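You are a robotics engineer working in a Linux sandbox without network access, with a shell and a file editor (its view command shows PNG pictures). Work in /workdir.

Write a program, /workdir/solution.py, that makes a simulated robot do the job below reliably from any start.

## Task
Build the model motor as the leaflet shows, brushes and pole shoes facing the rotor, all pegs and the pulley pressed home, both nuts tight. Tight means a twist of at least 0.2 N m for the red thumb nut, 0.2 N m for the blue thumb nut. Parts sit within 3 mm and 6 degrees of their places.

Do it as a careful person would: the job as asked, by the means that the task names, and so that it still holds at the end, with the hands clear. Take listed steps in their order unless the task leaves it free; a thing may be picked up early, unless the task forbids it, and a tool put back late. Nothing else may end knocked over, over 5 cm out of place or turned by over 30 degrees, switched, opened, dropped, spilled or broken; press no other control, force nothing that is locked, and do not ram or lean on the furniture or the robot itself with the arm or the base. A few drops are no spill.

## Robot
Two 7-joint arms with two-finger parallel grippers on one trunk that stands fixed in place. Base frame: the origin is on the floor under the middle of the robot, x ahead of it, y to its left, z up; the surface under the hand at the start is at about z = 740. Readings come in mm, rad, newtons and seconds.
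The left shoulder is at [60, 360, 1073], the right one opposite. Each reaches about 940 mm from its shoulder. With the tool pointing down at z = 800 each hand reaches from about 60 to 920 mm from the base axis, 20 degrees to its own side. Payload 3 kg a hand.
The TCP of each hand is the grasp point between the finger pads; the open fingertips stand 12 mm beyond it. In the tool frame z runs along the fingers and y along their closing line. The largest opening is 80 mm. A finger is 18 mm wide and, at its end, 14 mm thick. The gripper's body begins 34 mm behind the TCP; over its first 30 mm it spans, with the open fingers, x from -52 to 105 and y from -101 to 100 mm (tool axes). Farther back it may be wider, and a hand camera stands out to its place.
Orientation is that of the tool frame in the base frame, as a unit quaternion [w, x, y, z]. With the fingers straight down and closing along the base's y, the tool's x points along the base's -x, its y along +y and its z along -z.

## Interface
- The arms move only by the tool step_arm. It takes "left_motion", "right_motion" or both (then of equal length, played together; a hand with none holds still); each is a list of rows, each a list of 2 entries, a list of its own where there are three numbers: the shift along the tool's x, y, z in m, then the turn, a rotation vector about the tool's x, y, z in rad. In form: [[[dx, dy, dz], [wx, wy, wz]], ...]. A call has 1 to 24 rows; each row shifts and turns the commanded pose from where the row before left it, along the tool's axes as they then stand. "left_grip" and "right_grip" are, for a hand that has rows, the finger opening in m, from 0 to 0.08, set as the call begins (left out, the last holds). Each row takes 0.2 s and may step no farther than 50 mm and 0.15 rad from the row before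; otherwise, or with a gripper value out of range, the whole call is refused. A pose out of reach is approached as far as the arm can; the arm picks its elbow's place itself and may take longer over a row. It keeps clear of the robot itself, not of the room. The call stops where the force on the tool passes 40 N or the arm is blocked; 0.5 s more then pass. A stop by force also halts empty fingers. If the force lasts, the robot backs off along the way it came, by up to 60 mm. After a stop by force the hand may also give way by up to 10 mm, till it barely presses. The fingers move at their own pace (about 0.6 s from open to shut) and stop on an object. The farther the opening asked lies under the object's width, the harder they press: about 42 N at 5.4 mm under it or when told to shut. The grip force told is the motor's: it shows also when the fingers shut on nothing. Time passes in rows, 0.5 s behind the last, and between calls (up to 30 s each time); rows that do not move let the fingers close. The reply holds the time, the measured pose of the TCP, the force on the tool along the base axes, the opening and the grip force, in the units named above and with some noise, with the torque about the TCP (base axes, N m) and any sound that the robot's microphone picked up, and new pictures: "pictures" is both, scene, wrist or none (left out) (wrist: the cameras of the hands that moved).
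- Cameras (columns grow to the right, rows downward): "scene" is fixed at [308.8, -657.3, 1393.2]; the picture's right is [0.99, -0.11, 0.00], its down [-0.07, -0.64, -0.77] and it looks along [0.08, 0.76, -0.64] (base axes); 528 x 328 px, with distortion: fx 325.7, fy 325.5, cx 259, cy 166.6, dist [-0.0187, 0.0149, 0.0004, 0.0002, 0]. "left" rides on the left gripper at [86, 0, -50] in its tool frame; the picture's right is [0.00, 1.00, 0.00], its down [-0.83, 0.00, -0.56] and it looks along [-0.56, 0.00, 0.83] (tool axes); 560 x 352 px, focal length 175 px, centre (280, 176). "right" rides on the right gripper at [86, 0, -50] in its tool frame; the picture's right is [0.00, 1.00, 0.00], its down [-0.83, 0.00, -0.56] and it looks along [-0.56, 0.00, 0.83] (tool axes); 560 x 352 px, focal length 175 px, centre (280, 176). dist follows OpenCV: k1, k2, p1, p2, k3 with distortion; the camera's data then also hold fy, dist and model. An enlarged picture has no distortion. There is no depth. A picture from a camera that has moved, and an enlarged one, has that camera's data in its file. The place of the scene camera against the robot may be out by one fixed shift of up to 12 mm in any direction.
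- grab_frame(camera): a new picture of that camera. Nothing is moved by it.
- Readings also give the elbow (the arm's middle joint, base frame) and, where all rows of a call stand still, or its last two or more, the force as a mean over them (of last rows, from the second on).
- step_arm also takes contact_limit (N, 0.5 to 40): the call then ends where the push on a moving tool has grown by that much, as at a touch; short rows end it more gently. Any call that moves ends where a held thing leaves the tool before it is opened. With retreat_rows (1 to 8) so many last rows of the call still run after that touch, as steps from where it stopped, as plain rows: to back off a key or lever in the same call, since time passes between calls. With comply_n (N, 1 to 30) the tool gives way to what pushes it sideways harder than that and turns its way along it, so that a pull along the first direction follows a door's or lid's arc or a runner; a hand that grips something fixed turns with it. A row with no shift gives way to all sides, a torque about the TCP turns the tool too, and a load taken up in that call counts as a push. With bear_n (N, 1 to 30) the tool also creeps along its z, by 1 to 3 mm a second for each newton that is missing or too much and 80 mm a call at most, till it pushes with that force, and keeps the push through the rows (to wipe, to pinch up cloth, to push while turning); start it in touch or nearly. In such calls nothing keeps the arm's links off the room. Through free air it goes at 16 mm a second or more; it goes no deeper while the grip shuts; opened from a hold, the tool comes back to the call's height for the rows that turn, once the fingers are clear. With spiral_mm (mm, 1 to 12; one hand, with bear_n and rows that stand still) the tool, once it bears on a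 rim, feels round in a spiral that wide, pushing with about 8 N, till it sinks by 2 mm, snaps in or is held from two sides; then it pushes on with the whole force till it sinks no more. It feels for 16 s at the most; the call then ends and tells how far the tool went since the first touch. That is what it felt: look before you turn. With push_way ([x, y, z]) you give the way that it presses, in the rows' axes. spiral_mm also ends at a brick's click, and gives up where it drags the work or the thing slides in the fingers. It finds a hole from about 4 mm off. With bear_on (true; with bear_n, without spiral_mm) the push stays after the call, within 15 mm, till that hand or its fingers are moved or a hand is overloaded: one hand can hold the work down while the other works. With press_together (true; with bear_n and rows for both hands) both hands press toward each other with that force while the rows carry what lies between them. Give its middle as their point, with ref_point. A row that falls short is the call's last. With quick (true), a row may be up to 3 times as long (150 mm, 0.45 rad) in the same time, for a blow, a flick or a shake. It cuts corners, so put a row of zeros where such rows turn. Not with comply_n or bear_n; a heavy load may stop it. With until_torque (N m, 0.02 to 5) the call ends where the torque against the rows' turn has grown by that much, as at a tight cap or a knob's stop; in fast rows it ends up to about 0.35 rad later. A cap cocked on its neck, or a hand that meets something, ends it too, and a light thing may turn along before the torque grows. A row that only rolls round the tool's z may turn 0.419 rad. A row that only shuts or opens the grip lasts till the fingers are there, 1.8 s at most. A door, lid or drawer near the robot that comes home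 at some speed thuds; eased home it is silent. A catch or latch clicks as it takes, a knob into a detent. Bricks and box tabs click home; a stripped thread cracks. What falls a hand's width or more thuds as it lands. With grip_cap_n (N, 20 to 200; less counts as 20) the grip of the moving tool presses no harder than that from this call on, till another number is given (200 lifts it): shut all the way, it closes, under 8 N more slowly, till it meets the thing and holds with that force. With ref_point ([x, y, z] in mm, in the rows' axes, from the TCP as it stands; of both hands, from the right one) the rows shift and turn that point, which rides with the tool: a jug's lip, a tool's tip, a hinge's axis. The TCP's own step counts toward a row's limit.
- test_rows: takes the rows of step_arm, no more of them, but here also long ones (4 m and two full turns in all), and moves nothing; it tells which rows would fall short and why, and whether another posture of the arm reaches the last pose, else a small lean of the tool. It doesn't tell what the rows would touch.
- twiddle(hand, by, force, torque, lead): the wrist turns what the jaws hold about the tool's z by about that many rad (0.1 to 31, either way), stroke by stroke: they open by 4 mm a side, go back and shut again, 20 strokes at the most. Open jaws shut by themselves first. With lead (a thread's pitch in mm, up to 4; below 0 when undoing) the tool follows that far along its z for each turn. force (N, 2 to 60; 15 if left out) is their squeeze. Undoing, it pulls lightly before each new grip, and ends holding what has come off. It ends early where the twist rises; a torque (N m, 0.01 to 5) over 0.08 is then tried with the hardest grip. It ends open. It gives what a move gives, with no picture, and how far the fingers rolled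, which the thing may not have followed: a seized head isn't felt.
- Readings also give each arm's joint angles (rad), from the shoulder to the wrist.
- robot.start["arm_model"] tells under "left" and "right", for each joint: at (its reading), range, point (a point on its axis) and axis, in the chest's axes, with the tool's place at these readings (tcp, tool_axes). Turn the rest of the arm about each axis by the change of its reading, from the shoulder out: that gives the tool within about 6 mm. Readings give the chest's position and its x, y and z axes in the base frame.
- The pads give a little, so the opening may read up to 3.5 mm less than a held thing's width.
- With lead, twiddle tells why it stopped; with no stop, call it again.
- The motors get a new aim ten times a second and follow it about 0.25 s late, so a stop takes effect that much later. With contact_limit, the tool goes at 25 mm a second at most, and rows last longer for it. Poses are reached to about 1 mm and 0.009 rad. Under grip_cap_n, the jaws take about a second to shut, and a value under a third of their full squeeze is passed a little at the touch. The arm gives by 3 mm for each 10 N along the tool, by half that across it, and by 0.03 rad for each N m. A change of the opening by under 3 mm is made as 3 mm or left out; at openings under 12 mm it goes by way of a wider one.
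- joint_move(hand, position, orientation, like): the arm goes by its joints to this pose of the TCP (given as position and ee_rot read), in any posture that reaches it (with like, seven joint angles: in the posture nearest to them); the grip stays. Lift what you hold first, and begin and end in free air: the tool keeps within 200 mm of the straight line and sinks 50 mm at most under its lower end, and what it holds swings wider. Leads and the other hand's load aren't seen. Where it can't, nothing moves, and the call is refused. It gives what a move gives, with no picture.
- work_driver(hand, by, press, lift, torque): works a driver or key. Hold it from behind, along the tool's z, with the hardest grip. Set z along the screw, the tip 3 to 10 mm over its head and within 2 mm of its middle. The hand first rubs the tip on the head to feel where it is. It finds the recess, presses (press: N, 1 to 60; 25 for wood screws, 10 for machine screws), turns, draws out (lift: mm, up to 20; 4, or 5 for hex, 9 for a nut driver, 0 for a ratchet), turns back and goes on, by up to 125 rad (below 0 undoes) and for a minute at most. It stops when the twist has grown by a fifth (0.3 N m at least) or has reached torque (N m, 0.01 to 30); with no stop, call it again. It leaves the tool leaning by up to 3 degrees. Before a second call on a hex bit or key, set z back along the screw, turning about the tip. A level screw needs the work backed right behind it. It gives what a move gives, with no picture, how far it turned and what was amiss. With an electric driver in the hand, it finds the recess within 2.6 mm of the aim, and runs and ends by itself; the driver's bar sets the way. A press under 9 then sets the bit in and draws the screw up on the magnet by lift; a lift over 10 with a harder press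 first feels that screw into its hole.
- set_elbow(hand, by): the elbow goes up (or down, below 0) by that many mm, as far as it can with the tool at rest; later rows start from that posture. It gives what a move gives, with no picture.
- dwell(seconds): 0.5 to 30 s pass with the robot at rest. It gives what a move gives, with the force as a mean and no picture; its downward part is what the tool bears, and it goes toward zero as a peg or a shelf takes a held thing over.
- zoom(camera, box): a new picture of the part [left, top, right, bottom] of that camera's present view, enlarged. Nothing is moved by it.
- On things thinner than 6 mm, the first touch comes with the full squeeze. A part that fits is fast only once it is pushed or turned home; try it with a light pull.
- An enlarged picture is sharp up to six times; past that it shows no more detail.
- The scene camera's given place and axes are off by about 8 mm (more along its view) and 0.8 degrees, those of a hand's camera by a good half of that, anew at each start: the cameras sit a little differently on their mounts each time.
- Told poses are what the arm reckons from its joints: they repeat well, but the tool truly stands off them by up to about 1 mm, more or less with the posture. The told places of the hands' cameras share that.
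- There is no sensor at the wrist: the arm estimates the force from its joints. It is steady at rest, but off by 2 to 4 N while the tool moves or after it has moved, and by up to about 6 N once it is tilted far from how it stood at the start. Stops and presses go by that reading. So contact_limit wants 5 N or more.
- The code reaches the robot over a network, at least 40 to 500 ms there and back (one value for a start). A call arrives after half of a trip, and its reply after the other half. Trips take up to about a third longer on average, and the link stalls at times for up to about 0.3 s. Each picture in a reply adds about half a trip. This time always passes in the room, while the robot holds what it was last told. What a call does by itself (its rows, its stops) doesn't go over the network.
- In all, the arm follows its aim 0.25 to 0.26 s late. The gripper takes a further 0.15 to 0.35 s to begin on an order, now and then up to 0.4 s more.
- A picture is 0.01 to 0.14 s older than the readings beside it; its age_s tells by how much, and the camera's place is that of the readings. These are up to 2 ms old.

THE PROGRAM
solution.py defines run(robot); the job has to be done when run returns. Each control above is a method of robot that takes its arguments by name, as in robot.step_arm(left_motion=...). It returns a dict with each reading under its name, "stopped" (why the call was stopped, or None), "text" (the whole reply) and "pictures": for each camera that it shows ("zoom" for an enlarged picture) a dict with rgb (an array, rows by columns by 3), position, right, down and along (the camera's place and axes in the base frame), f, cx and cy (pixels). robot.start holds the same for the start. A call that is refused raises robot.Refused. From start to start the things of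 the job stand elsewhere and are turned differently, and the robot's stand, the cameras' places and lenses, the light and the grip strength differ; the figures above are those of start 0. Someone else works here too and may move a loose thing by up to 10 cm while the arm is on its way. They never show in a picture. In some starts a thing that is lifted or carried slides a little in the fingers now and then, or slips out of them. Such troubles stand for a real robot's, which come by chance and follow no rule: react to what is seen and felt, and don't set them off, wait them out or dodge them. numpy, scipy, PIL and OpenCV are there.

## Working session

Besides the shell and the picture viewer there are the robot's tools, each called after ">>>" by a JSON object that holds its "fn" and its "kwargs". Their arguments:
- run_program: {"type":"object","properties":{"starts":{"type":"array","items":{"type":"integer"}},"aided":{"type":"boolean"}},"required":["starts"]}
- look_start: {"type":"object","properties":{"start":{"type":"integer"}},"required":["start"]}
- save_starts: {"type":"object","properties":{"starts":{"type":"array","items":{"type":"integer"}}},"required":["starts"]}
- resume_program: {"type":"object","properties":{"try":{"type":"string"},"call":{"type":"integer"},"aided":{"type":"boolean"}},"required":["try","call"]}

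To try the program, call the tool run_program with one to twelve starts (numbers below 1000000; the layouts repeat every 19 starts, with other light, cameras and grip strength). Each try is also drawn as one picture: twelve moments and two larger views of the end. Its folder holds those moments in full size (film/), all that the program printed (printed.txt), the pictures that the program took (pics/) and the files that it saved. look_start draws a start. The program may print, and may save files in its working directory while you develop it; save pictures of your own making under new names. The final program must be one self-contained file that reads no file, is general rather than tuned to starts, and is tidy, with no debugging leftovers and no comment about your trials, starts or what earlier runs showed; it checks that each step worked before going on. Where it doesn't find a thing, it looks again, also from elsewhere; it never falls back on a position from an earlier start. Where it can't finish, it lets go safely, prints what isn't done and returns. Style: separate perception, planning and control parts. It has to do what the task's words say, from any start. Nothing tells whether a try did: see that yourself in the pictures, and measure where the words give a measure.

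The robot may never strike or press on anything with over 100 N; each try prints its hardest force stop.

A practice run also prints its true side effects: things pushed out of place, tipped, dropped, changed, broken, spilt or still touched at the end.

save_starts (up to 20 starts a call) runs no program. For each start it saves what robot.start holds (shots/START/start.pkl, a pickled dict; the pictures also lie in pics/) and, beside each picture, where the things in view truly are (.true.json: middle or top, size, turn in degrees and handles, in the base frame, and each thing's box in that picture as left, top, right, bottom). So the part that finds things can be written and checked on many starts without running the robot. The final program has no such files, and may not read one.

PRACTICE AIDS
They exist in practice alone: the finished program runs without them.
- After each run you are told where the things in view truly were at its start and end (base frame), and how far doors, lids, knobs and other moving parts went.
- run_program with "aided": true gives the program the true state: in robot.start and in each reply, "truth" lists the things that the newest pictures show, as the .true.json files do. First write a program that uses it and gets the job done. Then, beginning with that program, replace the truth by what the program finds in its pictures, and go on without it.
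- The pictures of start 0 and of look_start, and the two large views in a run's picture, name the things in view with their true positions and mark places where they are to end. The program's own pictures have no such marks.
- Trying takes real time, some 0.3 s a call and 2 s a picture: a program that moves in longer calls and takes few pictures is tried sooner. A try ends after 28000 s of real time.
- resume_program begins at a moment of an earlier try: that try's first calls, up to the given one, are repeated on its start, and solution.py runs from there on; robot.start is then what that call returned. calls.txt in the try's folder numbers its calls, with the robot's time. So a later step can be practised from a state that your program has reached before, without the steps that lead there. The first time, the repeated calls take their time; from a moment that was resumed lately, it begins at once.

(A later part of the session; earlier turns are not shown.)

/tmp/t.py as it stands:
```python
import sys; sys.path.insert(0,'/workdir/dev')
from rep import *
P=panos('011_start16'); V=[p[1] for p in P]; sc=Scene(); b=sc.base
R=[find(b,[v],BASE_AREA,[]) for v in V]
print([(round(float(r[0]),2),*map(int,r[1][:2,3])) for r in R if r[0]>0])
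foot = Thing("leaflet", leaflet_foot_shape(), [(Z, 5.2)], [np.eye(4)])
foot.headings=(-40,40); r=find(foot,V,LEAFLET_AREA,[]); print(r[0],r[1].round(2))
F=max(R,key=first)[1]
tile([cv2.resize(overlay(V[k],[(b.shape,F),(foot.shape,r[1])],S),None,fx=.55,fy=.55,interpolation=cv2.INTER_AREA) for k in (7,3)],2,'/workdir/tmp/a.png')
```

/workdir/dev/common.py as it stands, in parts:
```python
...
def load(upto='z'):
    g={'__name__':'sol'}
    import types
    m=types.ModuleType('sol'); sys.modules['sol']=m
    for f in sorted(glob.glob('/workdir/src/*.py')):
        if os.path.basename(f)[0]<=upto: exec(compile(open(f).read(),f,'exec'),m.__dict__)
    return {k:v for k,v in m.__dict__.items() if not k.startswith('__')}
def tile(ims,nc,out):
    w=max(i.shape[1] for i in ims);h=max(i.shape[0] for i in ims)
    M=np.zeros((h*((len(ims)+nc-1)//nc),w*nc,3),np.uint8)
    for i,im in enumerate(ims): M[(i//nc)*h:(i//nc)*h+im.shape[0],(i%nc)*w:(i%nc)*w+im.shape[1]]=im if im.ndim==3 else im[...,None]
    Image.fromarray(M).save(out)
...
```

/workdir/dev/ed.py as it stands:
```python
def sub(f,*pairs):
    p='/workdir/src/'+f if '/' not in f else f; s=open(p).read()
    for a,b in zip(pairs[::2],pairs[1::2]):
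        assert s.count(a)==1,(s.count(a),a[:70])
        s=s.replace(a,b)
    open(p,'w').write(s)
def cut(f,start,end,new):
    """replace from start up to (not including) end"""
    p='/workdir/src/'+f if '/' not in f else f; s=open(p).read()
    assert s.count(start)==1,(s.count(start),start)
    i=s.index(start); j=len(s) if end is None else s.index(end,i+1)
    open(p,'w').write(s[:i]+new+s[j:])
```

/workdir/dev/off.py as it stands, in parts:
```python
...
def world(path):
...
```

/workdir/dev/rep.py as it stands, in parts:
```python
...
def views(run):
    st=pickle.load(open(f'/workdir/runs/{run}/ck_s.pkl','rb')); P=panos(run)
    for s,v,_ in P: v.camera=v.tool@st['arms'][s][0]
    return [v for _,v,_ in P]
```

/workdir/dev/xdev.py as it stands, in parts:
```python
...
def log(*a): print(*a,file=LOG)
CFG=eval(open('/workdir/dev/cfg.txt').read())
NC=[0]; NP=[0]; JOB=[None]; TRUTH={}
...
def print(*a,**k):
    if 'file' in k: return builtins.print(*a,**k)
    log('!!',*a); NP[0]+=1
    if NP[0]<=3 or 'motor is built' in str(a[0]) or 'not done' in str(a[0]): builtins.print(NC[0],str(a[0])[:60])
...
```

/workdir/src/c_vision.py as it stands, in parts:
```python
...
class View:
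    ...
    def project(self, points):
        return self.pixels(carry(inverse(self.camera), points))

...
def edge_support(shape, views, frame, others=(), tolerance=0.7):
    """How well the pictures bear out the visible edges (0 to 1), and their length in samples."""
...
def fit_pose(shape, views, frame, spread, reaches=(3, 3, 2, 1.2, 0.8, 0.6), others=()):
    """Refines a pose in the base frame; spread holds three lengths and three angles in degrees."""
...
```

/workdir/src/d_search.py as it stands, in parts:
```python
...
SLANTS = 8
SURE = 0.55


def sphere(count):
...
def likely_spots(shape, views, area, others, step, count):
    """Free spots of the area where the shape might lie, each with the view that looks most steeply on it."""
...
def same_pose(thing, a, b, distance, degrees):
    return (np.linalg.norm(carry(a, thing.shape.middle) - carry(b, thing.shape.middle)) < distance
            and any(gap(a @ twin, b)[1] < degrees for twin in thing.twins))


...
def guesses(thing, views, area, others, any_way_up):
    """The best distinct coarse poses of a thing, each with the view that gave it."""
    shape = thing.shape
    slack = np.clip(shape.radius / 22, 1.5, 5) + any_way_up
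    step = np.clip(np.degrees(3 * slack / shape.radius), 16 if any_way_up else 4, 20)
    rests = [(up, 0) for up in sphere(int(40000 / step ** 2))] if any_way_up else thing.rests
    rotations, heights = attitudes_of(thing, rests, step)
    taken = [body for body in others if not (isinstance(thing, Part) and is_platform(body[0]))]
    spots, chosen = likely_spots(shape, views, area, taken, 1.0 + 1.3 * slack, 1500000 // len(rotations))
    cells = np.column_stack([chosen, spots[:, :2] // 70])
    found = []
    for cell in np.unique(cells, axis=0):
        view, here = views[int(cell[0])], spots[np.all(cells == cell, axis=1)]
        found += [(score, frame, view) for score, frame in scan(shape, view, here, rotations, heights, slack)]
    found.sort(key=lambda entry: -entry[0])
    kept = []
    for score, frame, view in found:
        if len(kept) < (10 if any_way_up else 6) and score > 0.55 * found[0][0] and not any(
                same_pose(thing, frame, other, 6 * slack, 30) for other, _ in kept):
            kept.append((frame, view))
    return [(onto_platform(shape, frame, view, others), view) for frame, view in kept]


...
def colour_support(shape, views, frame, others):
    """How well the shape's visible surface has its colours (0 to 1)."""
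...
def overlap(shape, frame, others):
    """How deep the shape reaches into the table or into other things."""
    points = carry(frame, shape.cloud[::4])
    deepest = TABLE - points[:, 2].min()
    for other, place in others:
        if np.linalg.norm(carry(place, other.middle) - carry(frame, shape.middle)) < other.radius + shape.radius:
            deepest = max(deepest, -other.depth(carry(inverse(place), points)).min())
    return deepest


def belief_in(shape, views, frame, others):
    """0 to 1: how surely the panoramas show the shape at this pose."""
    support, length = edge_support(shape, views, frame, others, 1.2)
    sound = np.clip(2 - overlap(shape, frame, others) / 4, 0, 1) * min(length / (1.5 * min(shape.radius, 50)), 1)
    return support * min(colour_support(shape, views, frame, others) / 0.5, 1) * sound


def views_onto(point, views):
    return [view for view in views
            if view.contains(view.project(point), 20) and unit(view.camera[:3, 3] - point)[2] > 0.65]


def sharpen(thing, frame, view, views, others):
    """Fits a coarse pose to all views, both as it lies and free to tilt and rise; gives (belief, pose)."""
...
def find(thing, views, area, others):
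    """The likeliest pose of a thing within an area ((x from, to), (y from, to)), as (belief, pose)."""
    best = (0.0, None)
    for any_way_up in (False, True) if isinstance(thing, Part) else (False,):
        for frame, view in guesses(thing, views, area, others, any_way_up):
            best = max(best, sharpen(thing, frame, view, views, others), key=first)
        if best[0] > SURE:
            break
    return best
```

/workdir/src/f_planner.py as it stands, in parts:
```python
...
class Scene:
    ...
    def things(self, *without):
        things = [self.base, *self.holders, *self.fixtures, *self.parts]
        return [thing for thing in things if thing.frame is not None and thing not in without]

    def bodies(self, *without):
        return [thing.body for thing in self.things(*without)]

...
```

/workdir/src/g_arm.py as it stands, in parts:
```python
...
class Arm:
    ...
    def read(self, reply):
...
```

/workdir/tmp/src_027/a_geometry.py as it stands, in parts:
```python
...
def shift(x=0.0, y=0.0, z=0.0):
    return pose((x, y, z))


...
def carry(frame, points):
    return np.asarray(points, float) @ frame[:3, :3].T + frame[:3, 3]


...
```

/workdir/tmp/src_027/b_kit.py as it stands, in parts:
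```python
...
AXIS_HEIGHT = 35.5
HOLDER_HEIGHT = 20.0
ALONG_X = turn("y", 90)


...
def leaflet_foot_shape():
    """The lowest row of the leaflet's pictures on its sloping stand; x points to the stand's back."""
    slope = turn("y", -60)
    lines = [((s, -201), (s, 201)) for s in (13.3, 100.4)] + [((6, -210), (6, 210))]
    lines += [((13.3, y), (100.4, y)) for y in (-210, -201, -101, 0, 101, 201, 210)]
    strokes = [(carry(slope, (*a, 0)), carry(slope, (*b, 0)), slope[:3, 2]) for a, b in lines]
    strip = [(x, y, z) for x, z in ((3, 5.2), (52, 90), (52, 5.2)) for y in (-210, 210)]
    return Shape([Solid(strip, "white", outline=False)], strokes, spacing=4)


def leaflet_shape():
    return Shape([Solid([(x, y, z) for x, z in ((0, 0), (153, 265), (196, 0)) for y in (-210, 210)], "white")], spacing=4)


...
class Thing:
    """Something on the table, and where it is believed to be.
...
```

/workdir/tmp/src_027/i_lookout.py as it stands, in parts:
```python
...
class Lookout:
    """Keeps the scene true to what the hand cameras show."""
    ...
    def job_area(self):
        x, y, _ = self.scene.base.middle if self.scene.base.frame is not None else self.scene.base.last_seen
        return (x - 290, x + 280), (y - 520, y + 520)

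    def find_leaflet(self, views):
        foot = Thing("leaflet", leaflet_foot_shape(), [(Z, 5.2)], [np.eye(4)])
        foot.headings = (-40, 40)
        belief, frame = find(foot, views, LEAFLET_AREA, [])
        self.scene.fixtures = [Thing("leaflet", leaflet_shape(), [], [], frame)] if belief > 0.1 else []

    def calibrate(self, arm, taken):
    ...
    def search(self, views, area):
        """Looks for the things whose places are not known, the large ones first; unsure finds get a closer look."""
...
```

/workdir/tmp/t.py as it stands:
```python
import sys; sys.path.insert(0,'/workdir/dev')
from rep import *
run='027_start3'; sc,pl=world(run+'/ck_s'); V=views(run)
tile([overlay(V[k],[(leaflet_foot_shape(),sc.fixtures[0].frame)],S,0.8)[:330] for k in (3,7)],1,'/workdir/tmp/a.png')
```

View /workdir/tmp/a.png

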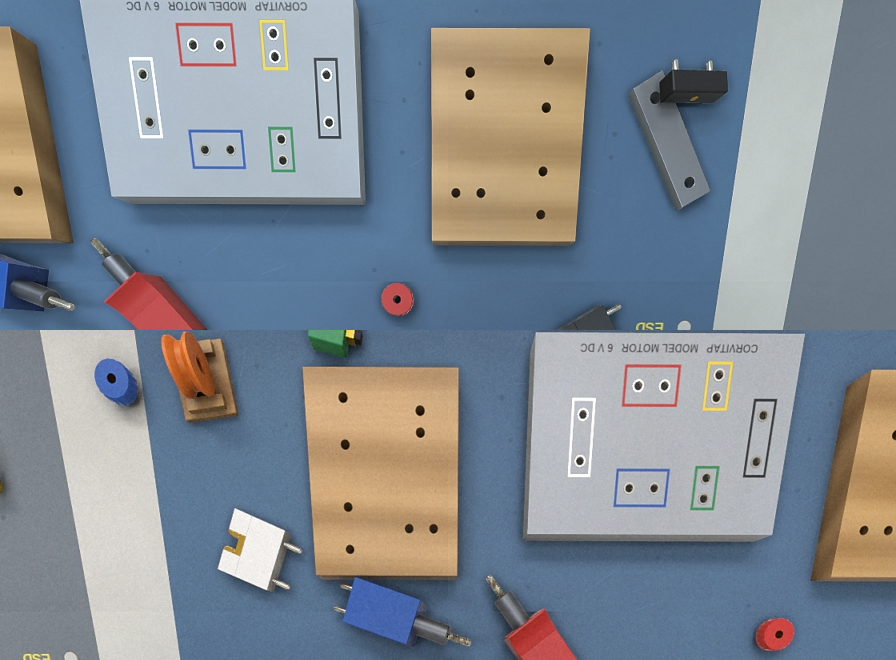

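```bash
cd /workdir; sed -i 's/0.8)\[:330\]/0.8)[300:]/' tmp/t.py; python3 tmp/t.py
```

```text
(no output)
```

View /workdir/tmp/a.png

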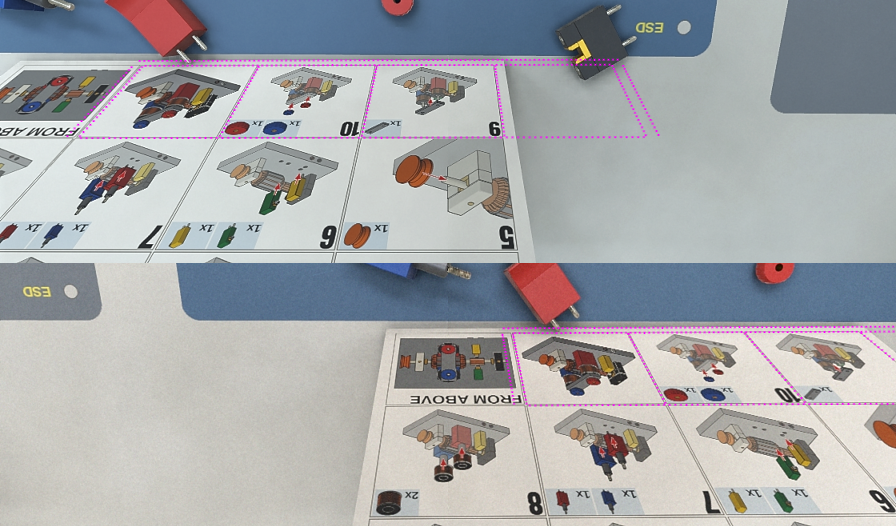

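```bash
cd /workdir; cat > tmp/e.py <<'E'
import sys; sys.path.insert(0,'/workdir/dev')
from ed import *
sub('i_lookout.py','''        self.scene.fixtures = [Thing("leaflet", leaflet_shape(), [], [], frame)] if belief > 0.1 else []
''','''        if belief > 0.1:
            frames = [fit_pose(foot.shape, views, frame @ shift(y=k * LEAFLET_PANEL), (4, 4, 0.1, 0.1, 0.1, 1))
                      for k in range(-2, 3)]
            frame = max(frames, key=lambda place: edge_support(foot.shape, views, place, (), 1.2)[0])
            self.scene.fixtures = [Thing("leaflet", leaflet_shape(), [], [], frame)]
''')
sub('b_kit.py','HOLDER_HEIGHT = 20.0\n','HOLDER_HEIGHT = 20.0\nLEAFLET_PANEL = 100.5\n',
'for y in (-210, -201, -101, 0, 101, 201, 210)]','for y in (-210, *LEAFLET_PANEL * np.arange(-2, 3), 210)]')
sub('d_search.py','"""How deep the shape reaches into the table or into other things."""','"""How deep the shape reaches into the table or into other things; negative: how far it floats above them."""',
'''    sound = np.clip(2 - overlap(shape, frame, others) / 4, 0, 1) * min(length / (1.5 * min(shape.radius, 50)), 1)
''','''    sound = np.interp(overlap(shape, frame, others), (-35, -12, 4, 8), (0, 1, 1, 0))
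    sound *= min(length / (1.5 * min(shape.radius, 50)), 1)
''')
E
python3 tmp/e.py; echo "dict(stop=-1)" > dev/cfg.txt; python3 dev/build.py z xdev.py; (while true; do free -m | awk '/Mem/{print $3}'; sleep 5; done > tmp/mem.log 2>&1 & echo $! > tmp/mem.pid) 
```

```text
2808 lines
```

>>> {"fn": "run_program", "kwargs": {"starts": [20,23,24,25,26,27,28,29,30,31]}}

```text
start 20: the program ran to its end; ended at 102 s after 91 calls; force stops 0; side effects: none; picture: runs/031_start20/film.png
truly, at the start (base frame, mm): motor rotor middle [339.0, 73.0, 770.0], turned -179.0 degrees; field coil middle [383.0, 305.0, 753.0], turned 84.0 degrees; field coil middle [466.0, -359.0, 753.0], turned -63.0 degrees; steel bridge middle [455.0, 365.0, 745.0], turned -86.0 degrees; black bearing post middle [558.0, 403.0, 747.0], turned 138.0 degrees; white bearing post middle [639.0, -36.0, 747.0], turned -66.0 degrees; black bearing cap middle [471.0, 391.0, 754.0], turned 94.0 degrees; white bearing cap middle [355.0, -96.0, 747.0], turned 4.0 degrees; orange pulley middle [475.0, -278.0, 762.0], turned 150.0 degrees; yellow brush holder middle [371.0, 490.0, 747.0], turned 6.0 degrees; green brush holder middle [380.0, -203.0, 747.0], turned 142.0 degrees; red pole shoe middle [636.0, 269.0, 755.0], turned -25.0 degrees; blue pole shoe middle [608.0, 116.0, 753.0], turned 30.0 degrees; red thumb nut middle [407.0, 219.0, 747.0], turned 114.0 degrees; blue thumb nut middle [335.0, -177.0, 747.0], turned 151.0 degrees; motor base middle [500.0, 50.0, 751.0], turned -90.0 degrees
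truly, at the end (base frame, mm): motor rotor middle [339.0, 73.0, 770.0], turned -179.0 degrees; field coil middle [383.0, 305.0, 753.0], turned 84.0 degrees; field coil middle [466.0, -359.0, 753.0], turned -63.0 degrees; steel bridge middle [455.0, 365.0, 745.0], turned -86.0 degrees; black bearing post middle [558.0, 403.0, 747.0], turned 138.0 degrees; white bearing post middle [639.0, -36.0, 747.0], turned -66.0 degrees; black bearing cap middle [471.0, 391.0, 754.0], turned 94.0 degrees; white bearing cap middle [355.0, -96.0, 747.0], turned 4.0 degrees; orange pulley middle [475.0, -278.0, 762.0], turned 150.0 degrees; yellow brush holder middle [371.0, 490.0, 747.0], turned 6.0 degrees; green brush holder middle [380.0, -203.0, 747.0], turned 142.0 degrees; red pole shoe middle [636.0, 269.0, 755.0], turned -25.0 degrees; blue pole shoe middle [608.0, 116.0, 753.0], turned 30.0 degrees; red thumb nut middle [407.0, 219.0, 747.0], turned 114.0 degrees; blue thumb nut middle [335.0, -177.0, 747.0], turned 151.0 degrees; motor base middle [500.0, 50.0, 751.0], turned -90.0 degrees
truly, parts that move: teal kit box front wall turns from 90 (shut) to 0 (open) degrees: -0 at the start, -0 to -0 on the way, -0 at the end

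start 23: the program ran to its end; ended at 98 s after 92 calls; force stops 0; side effects: none; picture: runs/031_start23/film.png
truly, at the start (base frame, mm): motor rotor middle [340.0, -127.0, 770.0], turned -176.0 degrees; field coil middle [278.0, 4.0, 753.0], turned 162.0 degrees; field coil middle [355.0, -310.0, 753.0], turned 88.0 degrees; steel bridge middle [509.0, -25.0, 745.0], turned -87.0 degrees; black bearing post middle [310.0, 154.0, 747.0], turned -143.0 degrees; white bearing post middle [580.0, -534.0, 747.0], turned 131.0 degrees; black bearing cap middle [581.0, 122.0, 747.0], turned -177.0 degrees; white bearing cap middle [377.0, -546.0, 747.0], turned 84.0 degrees; orange pulley middle [395.0, -470.0, 762.0], turned -175.0 degrees; yellow brush holder middle [601.0, -26.0, 747.0], turned -143.0 degrees; green brush holder middle [292.0, -378.0, 747.0], turned -10.0 degrees; red pole shoe middle [503.0, 249.0, 755.0], turned 57.0 degrees; blue pole shoe middle [554.0, -82.0, 755.0], turned -16.0 degrees; red thumb nut middle [274.0, -90.0, 747.0], turned 2.0 degrees; blue thumb nut middle [619.0, -354.0, 747.0], turned 67.0 degrees; motor parts holder middle [475.0, 55.0, 750.0], turned -90.0 degrees
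truly, at the end (base frame, mm): motor rotor middle [340.0, -127.0, 770.0], turned -176.0 degrees; field coil middle [278.0, 4.0, 753.0], turned 162.0 degrees; field coil middle [355.0, -310.0, 753.0], turned 88.0 degrees; steel bridge middle [509.0, -25.0, 745.0], turned -87.0 degrees; black bearing post middle [310.0, 154.0, 747.0], turned -143.0 degrees; white bearing post middle [580.0, -534.0, 747.0], turned 131.0 degrees; black bearing cap middle [581.0, 122.0, 747.0], turned -177.0 degrees; white bearing cap middle [377.0, -546.0, 747.0], turned 84.0 degrees; orange pulley middle [395.0, -470.0, 762.0], turned -175.0 degrees; yellow brush holder middle [601.0, -26.0, 747.0], turned -143.0 degrees; green brush holder middle [292.0, -378.0, 747.0], turned -10.0 degrees; red pole shoe middle [503.0, 249.0, 755.0], turned 57.0 degrees; blue pole shoe middle [554.0, -82.0, 755.0], turned -16.0 degrees; red thumb nut middle [274.0, -90.0, 747.0], turned 2.0 degrees; blue thumb nut middle [619.0, -354.0, 747.0], turned 67.0 degrees; motor base middle [450.0, -150.0, 751.0], turned -90.0 degrees

start 24: the program ran to its end; ended at 154 s after 100 calls; force stops 0; side effects: none; picture: runs/031_start24/film.png
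truly, at the start (base frame, mm): motor rotor middle [409.0, 34.0, 770.0], turned -174.0 degrees; field coil middle [460.0, 227.0, 753.0], turned -59.0 degrees; field coil middle [394.0, -99.0, 753.0], turned -115.0 degrees; steel bridge middle [428.0, 364.0, 745.0], turned -118.0 degrees; black bearing post middle [378.0, 183.0, 747.0], turned 27.0 degrees; white bearing post middle [711.0, 15.0, 747.0], turned -170.0 degrees; black bearing cap middle [430.0, 329.0, 752.0], turned -118.0 degrees; white bearing cap middle [752.0, -227.0, 747.0], turned 106.0 degrees; orange pulley middle [454.0, -169.0, 762.0], turned 154.0 degrees; yellow brush holder middle [650.0, 356.0, 747.0], turned -100.0 degrees; green brush holder middle [695.0, -223.0, 747.0], turned -54.0 degrees; red pole shoe middle [690.0, 207.0, 755.0], turned 11.0 degrees; blue pole shoe middle [565.0, -341.0, 753.0], turned 1.0 degrees; red thumb nut middle [544.0, 378.0, 747.0], turned 12.0 degrees; blue thumb nut middle [373.0, -228.0, 747.0], turned 41.0 degrees; motor parts holder middle [575.0, 255.0, 750.0], turned -90.0 degrees
truly, at the end (base frame, mm): motor rotor middle [409.0, 34.0, 770.0], turned -174.0 degrees; field coil middle [460.0, 227.0, 753.0], turned -59.0 degrees; field coil middle [394.0, -99.0, 753.0], turned -115.0 degrees; steel bridge middle [428.0, 364.0, 745.0], turned -118.0 degrees; black bearing post middle [378.0, 183.0, 747.0], turned 27.0 degrees; white bearing post middle [711.0, 15.0, 747.0], turned -170.0 degrees; black bearing cap middle [430.0, 329.0, 752.0], turned -118.0 degrees; white bearing cap middle [752.0, -227.0, 747.0], turned 106.0 degrees; orange pulley middle [454.0, -169.0, 762.0], turned 154.0 degrees; yellow brush holder middle [650.0,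 356.0, 747.0], turned -100.0 degrees; green brush holder middle [695.0, -223.0, 747.0], turned -54.0 degrees; red pole shoe middle [690.0, 207.0, 755.0], turned 11.0 degrees; blue pole shoe middle [565.0, -341.0, 753.0], turned 1.0 degrees; red thumb nut middle [544.0, 378.0, 747.0], turned 12.0 degrees; blue thumb nut middle [373.0, -228.0, 747.0], turned 41.0 degrees; motor leaflet middle [875.0, 62.0, 873.0], turned -88.0 degrees
truly, parts that move: teal kit box front wall turns from 90 (shut) to 0 (open) degrees: -0 at the start, -0 to -0 on the way, -0 at the end; teal kit box right front ear turns from 90 (shut) to 0 (open) degrees: -0 at the start, -0 to -0 on the way, -0 at the end

start 25: the program ran to its end; ended at 131 s after 92 calls; force stops 0; side effects: none; picture: runs/031_start25/film.png
truly, at the start (base frame, mm): motor rotor middle [389.0, -92.0, 770.0], turned -174.0 degrees; field coil middle [635.0, 238.0, 753.0], turned -167.0 degrees; field coil middle [407.0, -254.0, 753.0], turned 176.0 degrees; steel bridge middle [427.0, 200.0, 745.0], turned 74.0 degrees; black bearing post middle [698.0, 80.0, 747.0], turned -133.0 degrees; white bearing post middle [418.0, -337.0, 747.0], turned -129.0 degrees; black bearing cap middle [555.0, 288.0, 747.0], turned -154.0 degrees; white bearing cap middle [396.0, -425.0, 747.0], turned -68.0 degrees; orange pulley middle [526.0, -422.0, 762.0], turned 162.0 degrees; yellow brush holder middle [376.0, 125.0, 747.0], turned 48.0 degrees; green brush holder middle [565.0, -510.0, 747.0], turned -40.0 degrees; red pole shoe middle [447.0, 294.0, 755.0], turned -101.0 degrees; blue pole shoe middle [677.0, -159.0, 753.0], turned 38.0 degrees; red thumb nut middle [443.0, 43.0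, 747.0], turned 28.0 degrees; blue thumb nut middle [442.0, -519.0, 747.0], turned -12.0 degrees; motor parts holder middle [575.0, -305.0, 750.0], turned -90.0 degrees
truly, at the end (base frame, mm): motor rotor middle [389.0, -92.0, 770.0], turned -174.0 degrees; field coil middle [635.0, 238.0, 753.0], turned -167.0 degrees; field coil middle [407.0, -254.0, 753.0], turned 176.0 degrees; steel bridge middle [427.0, 200.0, 745.0], turned 74.0 degrees; black bearing post middle [698.0, 80.0, 747.0], turned -133.0 degrees; white bearing post middle [418.0, -337.0, 747.0], turned -129.0 degrees; black bearing cap middle [555.0, 288.0, 747.0], turned -154.0 degrees; white bearing cap middle [396.0, -425.0, 747.0], turned -68.0 degrees; orange pulley middle [526.0, -422.0, 762.0], turned 162.0 degrees; yellow brush holder middle [376.0, 125.0, 747.0], turned 48.0 degrees; green brush holder middle [565.0, -510.0, 747.0], turned -40.0 degrees; red pole shoe middle [447.0, 294.0, 755.0], turned -101.0 degrees; blue pole shoe middle [677.0, -159.0, 753.0], turned 38.0 degrees; red thumb nut middle [443.0, 43.0, 747.0], turned 28.0 degrees; blue thumb nut middle [442.0, -519.0, 747.0], turned -12.0 degrees; motor base middle [550.0, -100.0, 751.0], turned -90.0 degrees

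start 26: the program ran to its end; ended at 109 s after 92 calls; force stops 0; side effects: none; picture: runs/031_start26/film.png
truly, at the start (base frame, mm): motor rotor middle [326.0, -43.0, 770.0], turned -167.0 degrees; field coil middle [597.0, 308.0, 753.0], turned -132.0 degrees; field coil middle [313.0, -351.0, 753.0], turned 123.0 degrees; steel bridge middle [303.0, 119.0, 745.0], turned 154.0 degrees; black bearing post middle [450.0, 272.0, 747.0], turned 114.0 degrees; white bearing post middle [472.0, -383.0, 747.0], turned -9.0 degrees; black bearing cap middle [585.0, -7.0, 747.0], turned 176.0 degrees; white bearing cap middle [437.0, -460.0, 747.0], turned -127.0 degrees; orange pulley middle [308.0, -261.0, 762.0], turned -159.0 degrees; yellow brush holder middle [453.0, 76.0, 747.0], turned -111.0 degrees; green brush holder middle [512.0, -371.0, 747.0], turned 151.0 degrees; red pole shoe middle [570.0, 90.0, 755.0], turned -83.0 degrees; blue pole shoe middle [596.0, -320.0, 753.0], turned 22.0 degrees; red thumb nut middle [296.0, 298.0, 747.0], turned 164.0 degrees; blue thumb nut middle [603.0, -74.0, 747.0], turned -136.0 degrees; motor parts holder middle [475.0, -255.0, 750.0], turned -90.0 degrees
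truly, at the end (base frame, mm): motor rotor middle [326.0, -43.0, 770.0], turned -167.0 degrees; field coil middle [597.0, 308.0, 753.0], turned -132.0 degrees; field coil middle [313.0, -351.0, 753.0], turned 123.0 degrees; steel bridge middle [303.0, 119.0, 745.0], turned 154.0 degrees; black bearing post middle [450.0, 272.0, 747.0], turned 114.0 degrees; black bearing cap middle [585.0, -7.0, 747.0], turned 176.0 degrees; white bearing cap middle [437.0, -460.0, 747.0], turned -127.0 degrees; orange pulley middle [308.0, -261.0, 762.0], turned -159.0 degrees; yellow brush holder middle [453.0, 76.0, 747.0], turned -111.0 degrees; green brush holder middle [512.0, -371.0, 747.0], turned 151.0 degrees; red pole shoe middle [570.0, 90.0, 755.0], turned -83.0 degrees; blue pole shoe middle [596.0, -320.0, 753.0], turned 22.0 degrees; red thumb nut middle [296.0, 298.0, 747.0], turned 164.0 degrees; blue thumb nut middle [603.0, -74.0, 747.0], turned -136.0 degrees; motor base middle [450.0, -50.0, 751.0], turned -90.0 degrees; rotor rest middle [326.0, -46.0, 756.0], turned -77.0 degrees

start 27: the program ran to its end; ended at 118 s after 92 calls; force stops 0; side effects: none; picture: runs/031_start27/film.png
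truly, at the start (base frame, mm): motor rotor middle [278.0, -150.0, 770.0], turned -179.0 degrees; field coil middle [579.0, -34.0, 753.0], turned -16.0 degrees; field coil middle [598.0, -168.0, 753.0], turned -98.0 degrees; steel bridge middle [522.0, 310.0, 745.0], turned -117.0 degrees; black bearing post middle [585.0, 111.0, 747.0], turned 91.0 degrees; white bearing post middle [596.0, -310.0, 747.0], turned 47.0 degrees; black bearing cap middle [305.0, 204.0, 747.0], turned 164.0 degrees; white bearing cap middle [345.0, -216.0, 747.0], turned -79.0 degrees; orange pulley middle [301.0, -439.0, 762.0], turned -154.0 degrees; yellow brush holder middle [459.0, 220.0, 747.0], turned -2.0 degrees; green brush holder middle [349.0, -354.0, 747.0], turned 43.0 degrees; red pole shoe middle [314.0, 48.0, 755.0], turned -33.0 degrees; blue pole shoe middle [401.0, -522.0, 753.0], turned 64.0 degrees; red thumb nut middle [274.0, 155.0, 747.0], turned 3.0 degrees; blue thumb nut middle [412.0, -437.0, 747.0], turned 176.0 degrees; motor parts holder middle [475.0, 105.0, 750.0], turned -90.0 degrees
truly, at the end (base frame, mm): motor rotor middle [278.0, -150.0, 770.0], turned -179.0 degrees; field coil middle [579.0, -34.0, 753.0], turned -16.0 degrees; field coil middle [598.0, -168.0, 753.0], turned -98.0 degrees; steel bridge middle [522.0, 310.0, 745.0], turned -117.0 degrees; black bearing post middle [585.0, 111.0, 747.0], turned 91.0 degrees; white bearing post middle [596.0, -310.0, 747.0], turned 47.0 degrees; black bearing cap middle [305.0, 204.0, 747.0], turned 164.0 degrees; white bearing cap middle [345.0, -216.0, 747.0], turned -79.0 degrees; orange pulley middle [301.0, -439.0, 762.0], turned -154.0 degrees; yellow brush holder middle [459.0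, 220.0, 747.0], turned -2.0 degrees; green brush holder middle [349.0, -354.0, 747.0], turned 43.0 degrees; red pole shoe middle [314.0, 48.0, 755.0], turned -33.0 degrees; blue pole shoe middle [401.0, -522.0, 753.0], turned 64.0 degrees; red thumb nut middle [274.0, 155.0, 747.0], turned 3.0 degrees; blue thumb nut middle [412.0, -437.0, 747.0], turned 176.0 degrees; motor base middle [450.0, -100.0, 751.0], turned -90.0 degrees

start 28: the program ran to its end; ended at 166 s after 104 calls; force stops 0; side effects: none; picture: runs/031_start28/film.png
truly, at the start (base frame, mm): motor rotor middle [300.0, -124.0, 770.0], turned 170.0 degrees; field coil middle [583.0, -223.0, 753.0], turned -54.0 degrees; field coil middle [279.0, -319.0, 753.0], turned 73.0 degrees; steel bridge middle [648.0, 146.0, 745.0], turned -18.0 degrees; black bearing post middle [441.0, -28.0, 747.0], turned 0.0 degrees; white bearing post middle [266.0, -420.0, 747.0], turned 113.0 degrees; black bearing cap middle [628.0, 131.0, 757.0], turned 162.0 degrees; white bearing cap middle [376.0, -563.0, 747.0], turned 47.0 degrees; orange pulley middle [536.0, -480.0, 762.0], turned 169.0 degrees; yellow brush holder middle [342.0, 87.0, 747.0], turned -44.0 degrees; green brush holder middle [316.0, -480.0, 747.0], turned -166.0 degrees; red pole shoe middle [341.0, -317.0, 755.0], turned 3.0 degrees; blue pole shoe middle [569.0, -47.0, 753.0], turned -170.0 degrees; red thumb nut middle [276.0, 24.0, 747.0], turned 65.0 degrees; blue thumb nut middle [465.0, -537.0, 747.0], turned 154.0 degrees; motor leaflet middle [748.0, -174.0, 873.0], turned -95.0 degrees
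truly, at the end (base frame, mm): motor rotor middle [300.0, -124.0, 770.0], turned 170.0 degrees; field coil middle [583.0, -223.0, 753.0], turned -54.0 degrees; field coil middle [279.0, -319.0, 753.0], turned 73.0 degrees; steel bridge middle [648.0, 146.0, 745.0], turned -18.0 degrees; black bearing post middle [441.0, -28.0, 747.0], turned 0.0 degrees; white bearing post middle [266.0, -420.0, 747.0], turned 113.0 degrees; black bearing cap middle [628.0, 131.0, 757.0], turned 162.0 degrees; white bearing cap middle [376.0, -563.0, 747.0], turned 47.0 degrees; orange pulley middle [536.0, -480.0, 762.0], turned 169.0 degrees; yellow brush holder middle [342.0, 87.0, 747.0], turned -44.0 degrees; green brush holder middle [316.0, -480.0, 747.0], turned -166.0 degrees; red pole shoe middle [341.0, -317.0, 755.0], turned 3.0 degrees; blue pole shoe middle [569.0, -47.0, 753.0], turned -170.0 degrees; red thumb nut middle [276.0, 24.0, 747.0], turned 65.0 degrees; blue thumb nut middle [465.0, -537.0, 747.0], turned 154.0 degrees; motor base middle [450.0, -150.0, 751.0], turned -90.0 degrees

start 29: the program ran to its end; ended at 102 s after 92 calls; force stops 0; side effects: none; picture: runs/031_start29/film.png
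truly, at the start (base frame, mm): motor rotor middle [317.0, -111.0, 770.0], turned 176.0 degrees; field coil middle [357.0, 149.0, 753.0], turned 3.0 degrees; field coil middle [361.0, -297.0, 753.0], turned 22.0 degrees; steel bridge middle [292.0, 121.0, 745.0], turned 1.0 degrees; black bearing post middle [433.0, 251.0, 747.0], turned -91.0 degrees; white bearing post middle [573.0, -232.0, 747.0], turned -120.0 degrees; black bearing cap middle [572.0, -38.0, 747.0], turned -80.0 degrees; white bearing cap middle [517.0, -415.0, 747.0], turned 7.0 degrees; orange pulley middle [454.0, -446.0, 762.0], turned -172.0 degrees; yellow brush holder middle [280.0, 25.0, 747.0], turned 169.0 degrees; green brush holder middle [347.0, -527.0, 747.0], turned 51.0 degrees; red pole shoe middle [576.0, 48.0, 755.0], turned 162.0 degrees; blue pole shoe middle [597.0, -123.0, 753.0], turned -63.0 degrees; red thumb nut middle [533.0, 233.0, 747.0], turned 82.0 degrees; blue thumb nut middle [577.0, -432.0, 747.0], turned -150.0 degrees; motor leaflet middle [755.0, -207.0, 873.0], turned -96.0 degrees
truly, at the end (base frame, mm): motor rotor middle [317.0, -111.0, 770.0], turned 176.0 degrees; field coil middle [357.0, 149.0, 753.0], turned 3.0 degrees; field coil middle [361.0, -297.0, 753.0], turned 22.0 degrees; steel bridge middle [292.0, 121.0, 745.0], turned 1.0 degrees; black bearing post middle [433.0, 251.0, 747.0], turned -91.0 degrees; white bearing post middle [573.0, -232.0, 747.0], turned -120.0 degrees; black bearing cap middle [572.0, -38.0, 747.0], turned -80.0 degrees; white bearing cap middle [517.0, -415.0, 747.0], turned 7.0 degrees; orange pulley middle [454.0, -446.0, 762.0], turned -172.0 degrees; yellow brush holder middle [280.0, 25.0, 747.0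], turned 169.0 degrees; green brush holder middle [347.0, -527.0, 747.0], turned 51.0 degrees; red pole shoe middle [576.0, 48.0, 755.0], turned 162.0 degrees; blue pole shoe middle [597.0, -123.0, 753.0], turned -63.0 degrees; red thumb nut middle [533.0, 233.0, 747.0], turned 82.0 degrees; blue thumb nut middle [577.0, -432.0, 747.0], turned -150.0 degrees; motor base middle [450.0, -100.0, 751.0], turned -90.0 degrees

start 30: the program ran to its end; ended at 99 s after 91 calls; force stops 0; side effects: none; picture: runs/031_start30/film.png
truly, at the start (base frame, mm): motor rotor middle [385.0, 41.0, 770.0], turned -177.0 degrees; field coil middle [386.0, 287.0, 753.0], turned 64.0 degrees; field coil middle [462.0, -95.0, 753.0], turned -165.0 degrees; steel bridge middle [470.0, 381.0, 745.0], turned 91.0 degrees; black bearing post middle [652.0, 387.0, 747.0], turned 105.0 degrees; white bearing post middle [405.0, -206.0, 747.0], turned -9.0 degrees; black bearing cap middle [695.0, 181.0, 747.0], turned -11.0 degrees; white bearing cap middle [439.0, -349.0, 747.0], turned -105.0 degrees; orange pulley middle [427.0, -280.0, 762.0], turned -144.0 degrees; yellow brush holder middle [680.0, 272.0, 747.0], turned -104.0 degrees; green brush holder middle [548.0, -256.0, 747.0], turned -83.0 degrees; red pole shoe middle [452.0, 257.0, 755.0], turned -2.0 degrees; blue pole shoe middle [629.0, -372.0, 753.0], turned -36.0 degrees; red thumb nut middle [657.0, 17.0, 747.0], turned 3.0 degrees; blue thumb nut middle [530.0, -314.0, 747.0], turned 74.0 degrees; motor parts holder middle [575.0, -155.0, 750.0], turned -90.0 degrees
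truly, at the end (base frame, mm): motor rotor middle [385.0, 41.0, 770.0], turned -177.0 degrees; field coil middle [386.0, 287.0, 753.0], turned 64.0 degrees; field coil middle [462.0, -95.0, 753.0], turned -165.0 degrees; steel bridge middle [470.0, 381.0, 745.0], turned 91.0 degrees; black bearing post middle [652.0, 387.0, 747.0], turned 105.0 degrees; white bearing post middle [405.0, -206.0, 747.0], turned -9.0 degrees; black bearing cap middle [695.0, 181.0, 747.0], turned -11.0 degrees; white bearing cap middle [439.0, -349.0, 747.0], turned -105.0 degrees; orange pulley middle [427.0, -280.0, 762.0], turned -144.0 degrees; yellow brush holder middle [680.0, 272.0, 747.0], turned -104.0 degrees; green brush holder middle [548.0, -256.0, 747.0], turned -83.0 degrees; red pole shoe middle [452.0, 257.0, 755.0], turned -2.0 degrees; blue pole shoe middle [629.0, -372.0, 753.0], turned -36.0 degrees; red thumb nut middle [657.0, 17.0, 747.0], turned 3.0 degrees; blue thumb nut middle [530.0, -314.0, 747.0], turned 74.0 degrees; motor base middle [550.0, 50.0, 751.0], turned -90.0 degrees
truly, parts that move: teal kit box right front ear turns from 90 (shut) to 0 (open) degrees: -0 at the start, -0 to -0 on the way, -0 at the end

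start 31: the program ran to its end; ended at 94 s after 92 calls; force stops 0; side effects: none; picture: runs/031_start31/film.png
truly, at the start (base frame, mm): motor rotor middle [309.0, -22.0, 770.0], turned -168.0 degrees; field coil middle [544.0, 279.0, 753.0], turned -125.0 degrees; field coil middle [462.0, -376.0, 753.0], turned 110.0 degrees; steel bridge middle [562.0, -17.0, 745.0], turned -162.0 degrees; black bearing post middle [311.0, 319.0, 747.0], turned 55.0 degrees; white bearing post middle [651.0, -344.0, 747.0], turned 145.0 degrees; black bearing cap middle [368.0, 167.0, 747.0], turned -18.0 degrees; white bearing cap middle [576.0, -118.0, 747.0], turned -130.0 degrees; orange pulley middle [358.0, -409.0, 762.0], turned -174.0 degrees; yellow brush holder middle [432.0, 276.0, 747.0], turned 5.0 degrees; green brush holder middle [306.0, -280.0, 747.0], turned 8.0 degrees; red pole shoe middle [297.0, 188.0, 755.0], turned 72.0 degrees; blue pole shoe middle [555.0, -467.0, 753.0], turned -114.0 degrees; red thumb nut middle [595.0, 153.0, 747.0], turned 136.0 degrees; blue thumb nut middle [601.0, -251.0, 747.0], turned 133.0 degrees; motor parts holder middle [475.0, -255.0, 750.0], turned -90.0 degrees
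truly, at the end (base frame, mm): motor rotor middle [309.0, -22.0, 770.0], turned -168.0 degrees; field coil middle [544.0, 279.0, 753.0], turned -125.0 degrees; field coil middle [462.0, -376.0, 753.0], turned 110.0 degrees; steel bridge middle [562.0, -17.0, 745.0], turned -162.0 degrees; black bearing post middle [311.0, 319.0, 747.0], turned 55.0 degrees; white bearing post middle [651.0, -344.0, 747.0], turned 145.0 degrees; black bearing cap middle [368.0, 167.0, 747.0], turned -18.0 degrees; white bearing cap middle [576.0, -118.0, 747.0], turned -130.0 degrees; orange pulley middle [358.0, -409.0, 762.0], turned -174.0 degrees; yellow brush holder middle [432.0, 276.0, 747.0], turned 5.0 degrees; green brush holder middle [306.0, -280.0, 747.0], turned 8.0 degrees; red pole shoe middle [297.0, 188.0, 755.0], turned 72.0 degrees; blue pole shoe middle [555.0, -467.0, 753.0], turned -114.0 degrees; red thumb nut middle [595.0, 153.0, 747.0], turned 136.0 degrees; blue thumb nut middle [601.0, -251.0, 747.0], turned 133.0 degrees; motor base middle [450.0, -50.0, 751.0], turned -90.0 degrees
```

```bash
cd /workdir; sort -n tmp/mem.log | tail -1; cat dev/truth.py | head -20; cat > dev/ev.py <<'E'
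from off import *
def truth(s):
    T={}
    for f in glob.glob(f'/workdir/shots/{s%19}/**/*.true.json',recursive=True):
        d=json.load(open(f)); d=d if isinstance(d,list) else d.get('things',d)
        for t in d: T[(t['name'],tuple(np.round(t.get('middle',t.get('top')))))]=t
    return list(T.values())
KEY={'post':'bearing post','cap':'bearing cap','nut':'thumb nut','coil':'field coil'}
def compare(sc,s):
    T=truth(s); out=[]
    for p in [sc.base,*sc.holders,*sc.parts,*sc.fixtures]:
        w=p.name.split(); key='field coil' if w[-1]=='coil' else 'motor rotor' if p.name=='rotor' else ' '.join(w[:-1]+[KEY.get(w[-1],w[-1])])
        c=[np.array(t['middle']) for t in T if key in t['name'] and 'middle' in t]
        if p.frame is None: out.append(p.name+' MISSING'); continue
        if not c: continue
        d=min(np.linalg.norm((p.middle-m)[:2]) for m in c)
        if d>(25 if p.name=='leaflet' else 5): out.append(f'{p.name} {d:.0f}')
    return out
if __name__=='__main__':
    for r in sorted(glob.glob(f'/workdir/runs/{sys.argv[1]}_*/ck_s.pkl')):
        run=r.split('/')[-2]; sc,pl=world(run+'/ck_s'); s=int(run.split('start')[1]); print(run,s%19,compare(sc,s))
E
cd dev; python3 ev.py 031; python3 ev.py 027
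```

```text
2921
import json,glob,pickle
def truth(s):
    seen={}
    for f in sorted(glob.glob(f'/workdir/shots/{s}/pics/*.true.json')):
        d=json.load(open(f)); L=d if isinstance(d,list) else d.get('things',d)
        for t in L: seen[(t['name'],tuple(t['centre']))]=t
    return list(seen.values())AttributeError: 'NoneType' object has no attribute 'rint'

The above exception was the direct cause of the following exception:

Traceback (most recent call last):
  File "/workdir/dev/ev.py", line 21, in <module>
    run=r.split('/')[-2]; sc,pl=world(run+'/ck_s'); s=int(run.split('start')[1]); print(run,s%19,compare(sc,s))
                                                                                                 ~~~~~~~^^^^^^
  File "/workdir/dev/ev.py", line 10, in compare
    T=truth(s); out=[]
  File "/workdir/dev/ev.py", line 6, in truth
    for t in d: T[(t['name'],tuple(np.round(t.get('middle',t.get('top')))))]=t
                                   ~~~~~~~~^^^^^^^^^^^^^^^^^^^^^^^^^^^^^^
TypeError: loop of ufunc does not support argument 0 of type NoneType which has no callable rint method
AttributeError: 'NoneType' object has no attribute 'rint'

The above exception was the direct cause of the following exception:

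Traceback (most recent call last):
  File "/workdir/dev/ev.py", line 21, in <module>
    run=r.split('/')[-2]; sc,pl=world(run+'/ck_s'); s=int(run.split('start')[1]); print(run,s%19,compare(sc,s))
                                                                                                 ~~~~~~~^^^^^^
  File "/workdir/dev/ev.py", line 10, in compare
    T=truth(s); out=[]
  File "/workdir/dev/ev.py", line 6, in truth
    for t in d: T[(t['name'],tuple(np.round(t.get('middle',t.get('top')))))]=t
                                   ~~~~~~~~^^^^^^^^^^^^^^^^^^^^^^^^^^^^^^
TypeError: loop of ufunc does not support argument 0 of type NoneType which has no callable rint method
```

```bash
cd /workdir/dev; python3 - <<'E'
import re
s=open('ev.py').read()
s=s.replace("tuple(np.round(t.get('middle',t.get('top'))))","tuple(t['centre'])").replace("np.array(t['middle']) for t in T if key in t['name'] and 'middle' in t","np.array(t['centre']) for t in T if key in t['name']")
open('ev.py','w').write(s)
E
python3 ev.py 031 2>&1 | tail -12; python3 ev.py 027 2>&1 | tail -5
```

```text
031_start20 1 []
031_start23 4 ['parts holder 410']
031_start24 5 []
031_start25 6 []
031_start26 7 ['parts holder 410']
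031_start27 8 ['parts holder 415']
031_start28 9 ['white cap MISSING']
031_start29 10 []
031_start30 11 ['parts holder 410']
031_start31 12 ['parts holder 410']
027_start13 13 ['parts holder 425']
027_start16 16 ['parts holder 411', 'bridge 415']
027_start17 17 ['parts holder 410']
027_start2 2 ['parts holder 410']
027_start3 3 ['parts holder 410', 'black post MISSING', 'rotor MISSING']
```

```bash
cd /workdir; cat > tmp/t.py <<'E'
import sys; sys.path.insert(0,'/workdir/dev')
from rep import *
ims=[]
for run,k,pt in(('031_start28',4,(376,-563,747)),('027_start3',2,(368,6,770)),('027_start16',12,(562,255,745))):
    sc,pl=world(run+'/ck_s'); V=views(run); p=sc.parts[k]
    others=sc.bodies(p)
    area=((pt[0]-50,pt[0]+50),(pt[1]-50,pt[1]+50))
    b,f=find(p,V,area,others); W=views_onto(np.array(pt,float),V); print(run,'local',b,len(W))
    if f is not None: print(carry(f,p.shape.middle),edge_support(p.shape,W,f,[],1.2),colour_support(p.shape,W,f,[]))
    x,y,_=sc.base.middle; area=(x - 290, x + 280), (y - 520, y + 520)
    sp,ch=likely_spots(p.shape,V,area,[],3,1000000); d=np.linalg.norm((sp-pt)[:,:2],axis=1); print('rank',np.flatnonzero(d<12)[:3],len(sp))
    print([(carry(fr,p.shape.middle).round().tolist(),round(float(sharpen(p,fr,v,V,others)[0]),2)) for fr,v in guesses(p,V,area,others,False)])
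    if k!=12:
      for v in W[:2]: ims.append(cv2.getRectSubPix(v.rgb,(300,200),tuple(v.project(np.array(pt,float)).tolist())))
tile(ims,2,'/workdir/tmp/a.png')
E
python3 tmp/t.py
```

```text
031_start28 local 0.6521465631672572 1
[ 375.02 -562.54  752.09] (np.float64(0.6521465631672572), np.float64(143.67561884760002)) 0.7940044260849706
rank [7256 7325 7370] 37057
[([448.0, -73.0, 767.0], 0.23), ([448.0, -81.0, 767.0], 0.26), ([448.0, -70.0, 767.0], 0.47), ([374.0, -562.0, 747.0], 0.65), ([442.0, -59.0, 767.0], 0.35), ([451.0, -211.0, 767.0], 0.21)]
027_start3 local 0.6891974420948782 2
[367.99   5.26 770.03] (np.float64(0.6491974420948782), np.float64(815.4701488701814)) 0.5380812622772916
rank [3763 3801 3817] 55525
[([720.0, -118.0, 770.0], 0.17), ([720.0, -136.0, 770.0], 0.04), ([366.0, -14.0, 770.0], 0.26), ([726.0, -113.0, 770.0], 0.04), ([708.0, -113.0, 770.0], 0.04), ([720.0, -165.0, 770.0], 0.1)]
027_start16 local 0.7706724442814371 4
[561.41 255.04 746.1 ] (np.float64(0.7249596910537707), np.float64(1069.4310323212144)) 0.7288838503136126
rank [13270 15238 16166] 58100
[([398.0, -142.0, 745.0], 0.28), ([398.0, -433.0, 745.0], 0.27), ([398.0, -162.0, 745.0], 0.27), ([538.0, -99.0, 765.0], 0.28), ([398.0, -178.0, 745.0], 0.28), ([398.0, -209.0, 745.0], 0.28)]
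```

View /workdir/tmp/a.png

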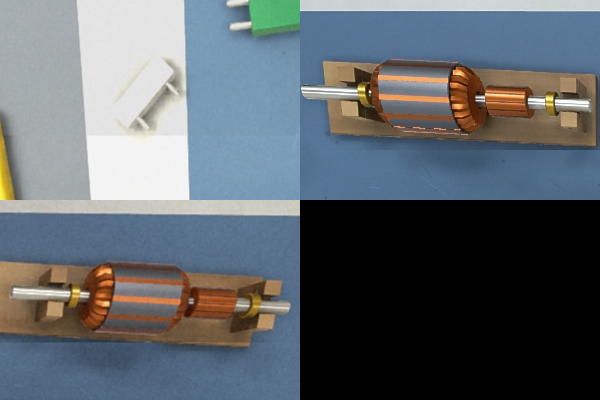

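```bash
cd /workdir; cat > tmp/e.py <<'E'
import sys; sys.path.insert(0,'/workdir/dev')
from ed import *
sub('d_search.py','''    """The best distinct coarse poses of a thing, each with the view that gave it."""''','''    """The best distinct coarse poses of a thing, then the best of further places; each with the view that gave it."""''',
'''        if len(kept) < (10 if any_way_up else 6) and score > 0.55 * found[0][0] and not any(
                same_pose(thing, frame, other, 6 * slack, 30) for other, _ in kept):
            kept.append((frame, view))
''','''        apart = (6 * slack, 30) if len(kept) < FIRST_GUESSES else (12 + shape.radius / 3, 100)
        if len(kept) < ALL_GUESSES and score > 0.4 * found[0][0] and not any(
                same_pose(thing, frame, other, *apart) for other, _ in kept):
            kept.append((frame, view))
''','SURE = 0.55\n','SURE = 0.55\nFIRST_GUESSES, ALL_GUESSES = 7, 22\n',
'''        for frame, view in guesses(thing, views, area, others, any_way_up):
            best = max(best, sharpen(thing, frame, view, views, others), key=first)
        if''','''        for count, (frame, view) in enumerate(guesses(thing, views, area, others, any_way_up)):
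            if count < FIRST_GUESSES or best[0] < SURE + 0.1:
                best = max(best, sharpen(thing, frame, view, views, others), key=first)
        if''')
E
python3 tmp/e.py; cat > dev/srch.py <<'E'
from rep import *
from ev import compare
class M: planner=None
for run in sys.argv[1:]:
    sc,pl=world(run+'/ck_s'); V=views(run); t=time.process_time()
    for p in sc.parts+sc.holders: p.frame=None
    lo=Lookout(sc,M); asked=[]
    lo.confirm=lambda th,fr:(asked.append(th.name),None)[1]
    lo.find_leaflet(V); lo.search(V,lo.job_area())
    print(run,[c for c in compare(sc,int(run.split('start')[1])) if 'holder 4' not in c],asked,round(time.process_time()-t),flush=True)
    st=pickle.load(open(f'/workdir/runs/{run}/ck_s.pkl','rb')); st['frames']=[t.frame for t in [sc.base,*sc.holders,*sc.parts]]; st['fix']=[(f.name,f.frame) for f in sc.fixtures]
    pickle.dump(st,open(f'/workdir/runs/{run}/ck_o.pkl','wb'))
E
cd dev; export OMP_NUM_THREADS=1; (python3 srch.py 031_start28 027_start3 027_start16 031_start20 031_start23 031_start24 031_start25 031_start26 & python3 srch.py 031_start27 031_start29 031_start30 031_start31 027_start13 027_start17 027_start2 025_start0; wait) 2>&1 | tail -20
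```

```text
031_start27 [] [] 22
031_start28 ['leaflet 107'] [] 25
031_start29 [] [] 22
027_start3 [] [] 24
031_start30 [] [] 22
031_start31 [] [] 23
027_start16 ['black post MISSING'] ['black post'] 46
027_start13 [] [] 25
031_start20 [] [] 23
027_start17 [] [] 26
031_start23 [] [] 25
027_start2 [] [] 24
025_start0 [] [] 27
031_start24 ['white post MISSING'] ['white post', 'white post'] 57
031_start25 [] [] 26
031_start26 [] [] 24
```

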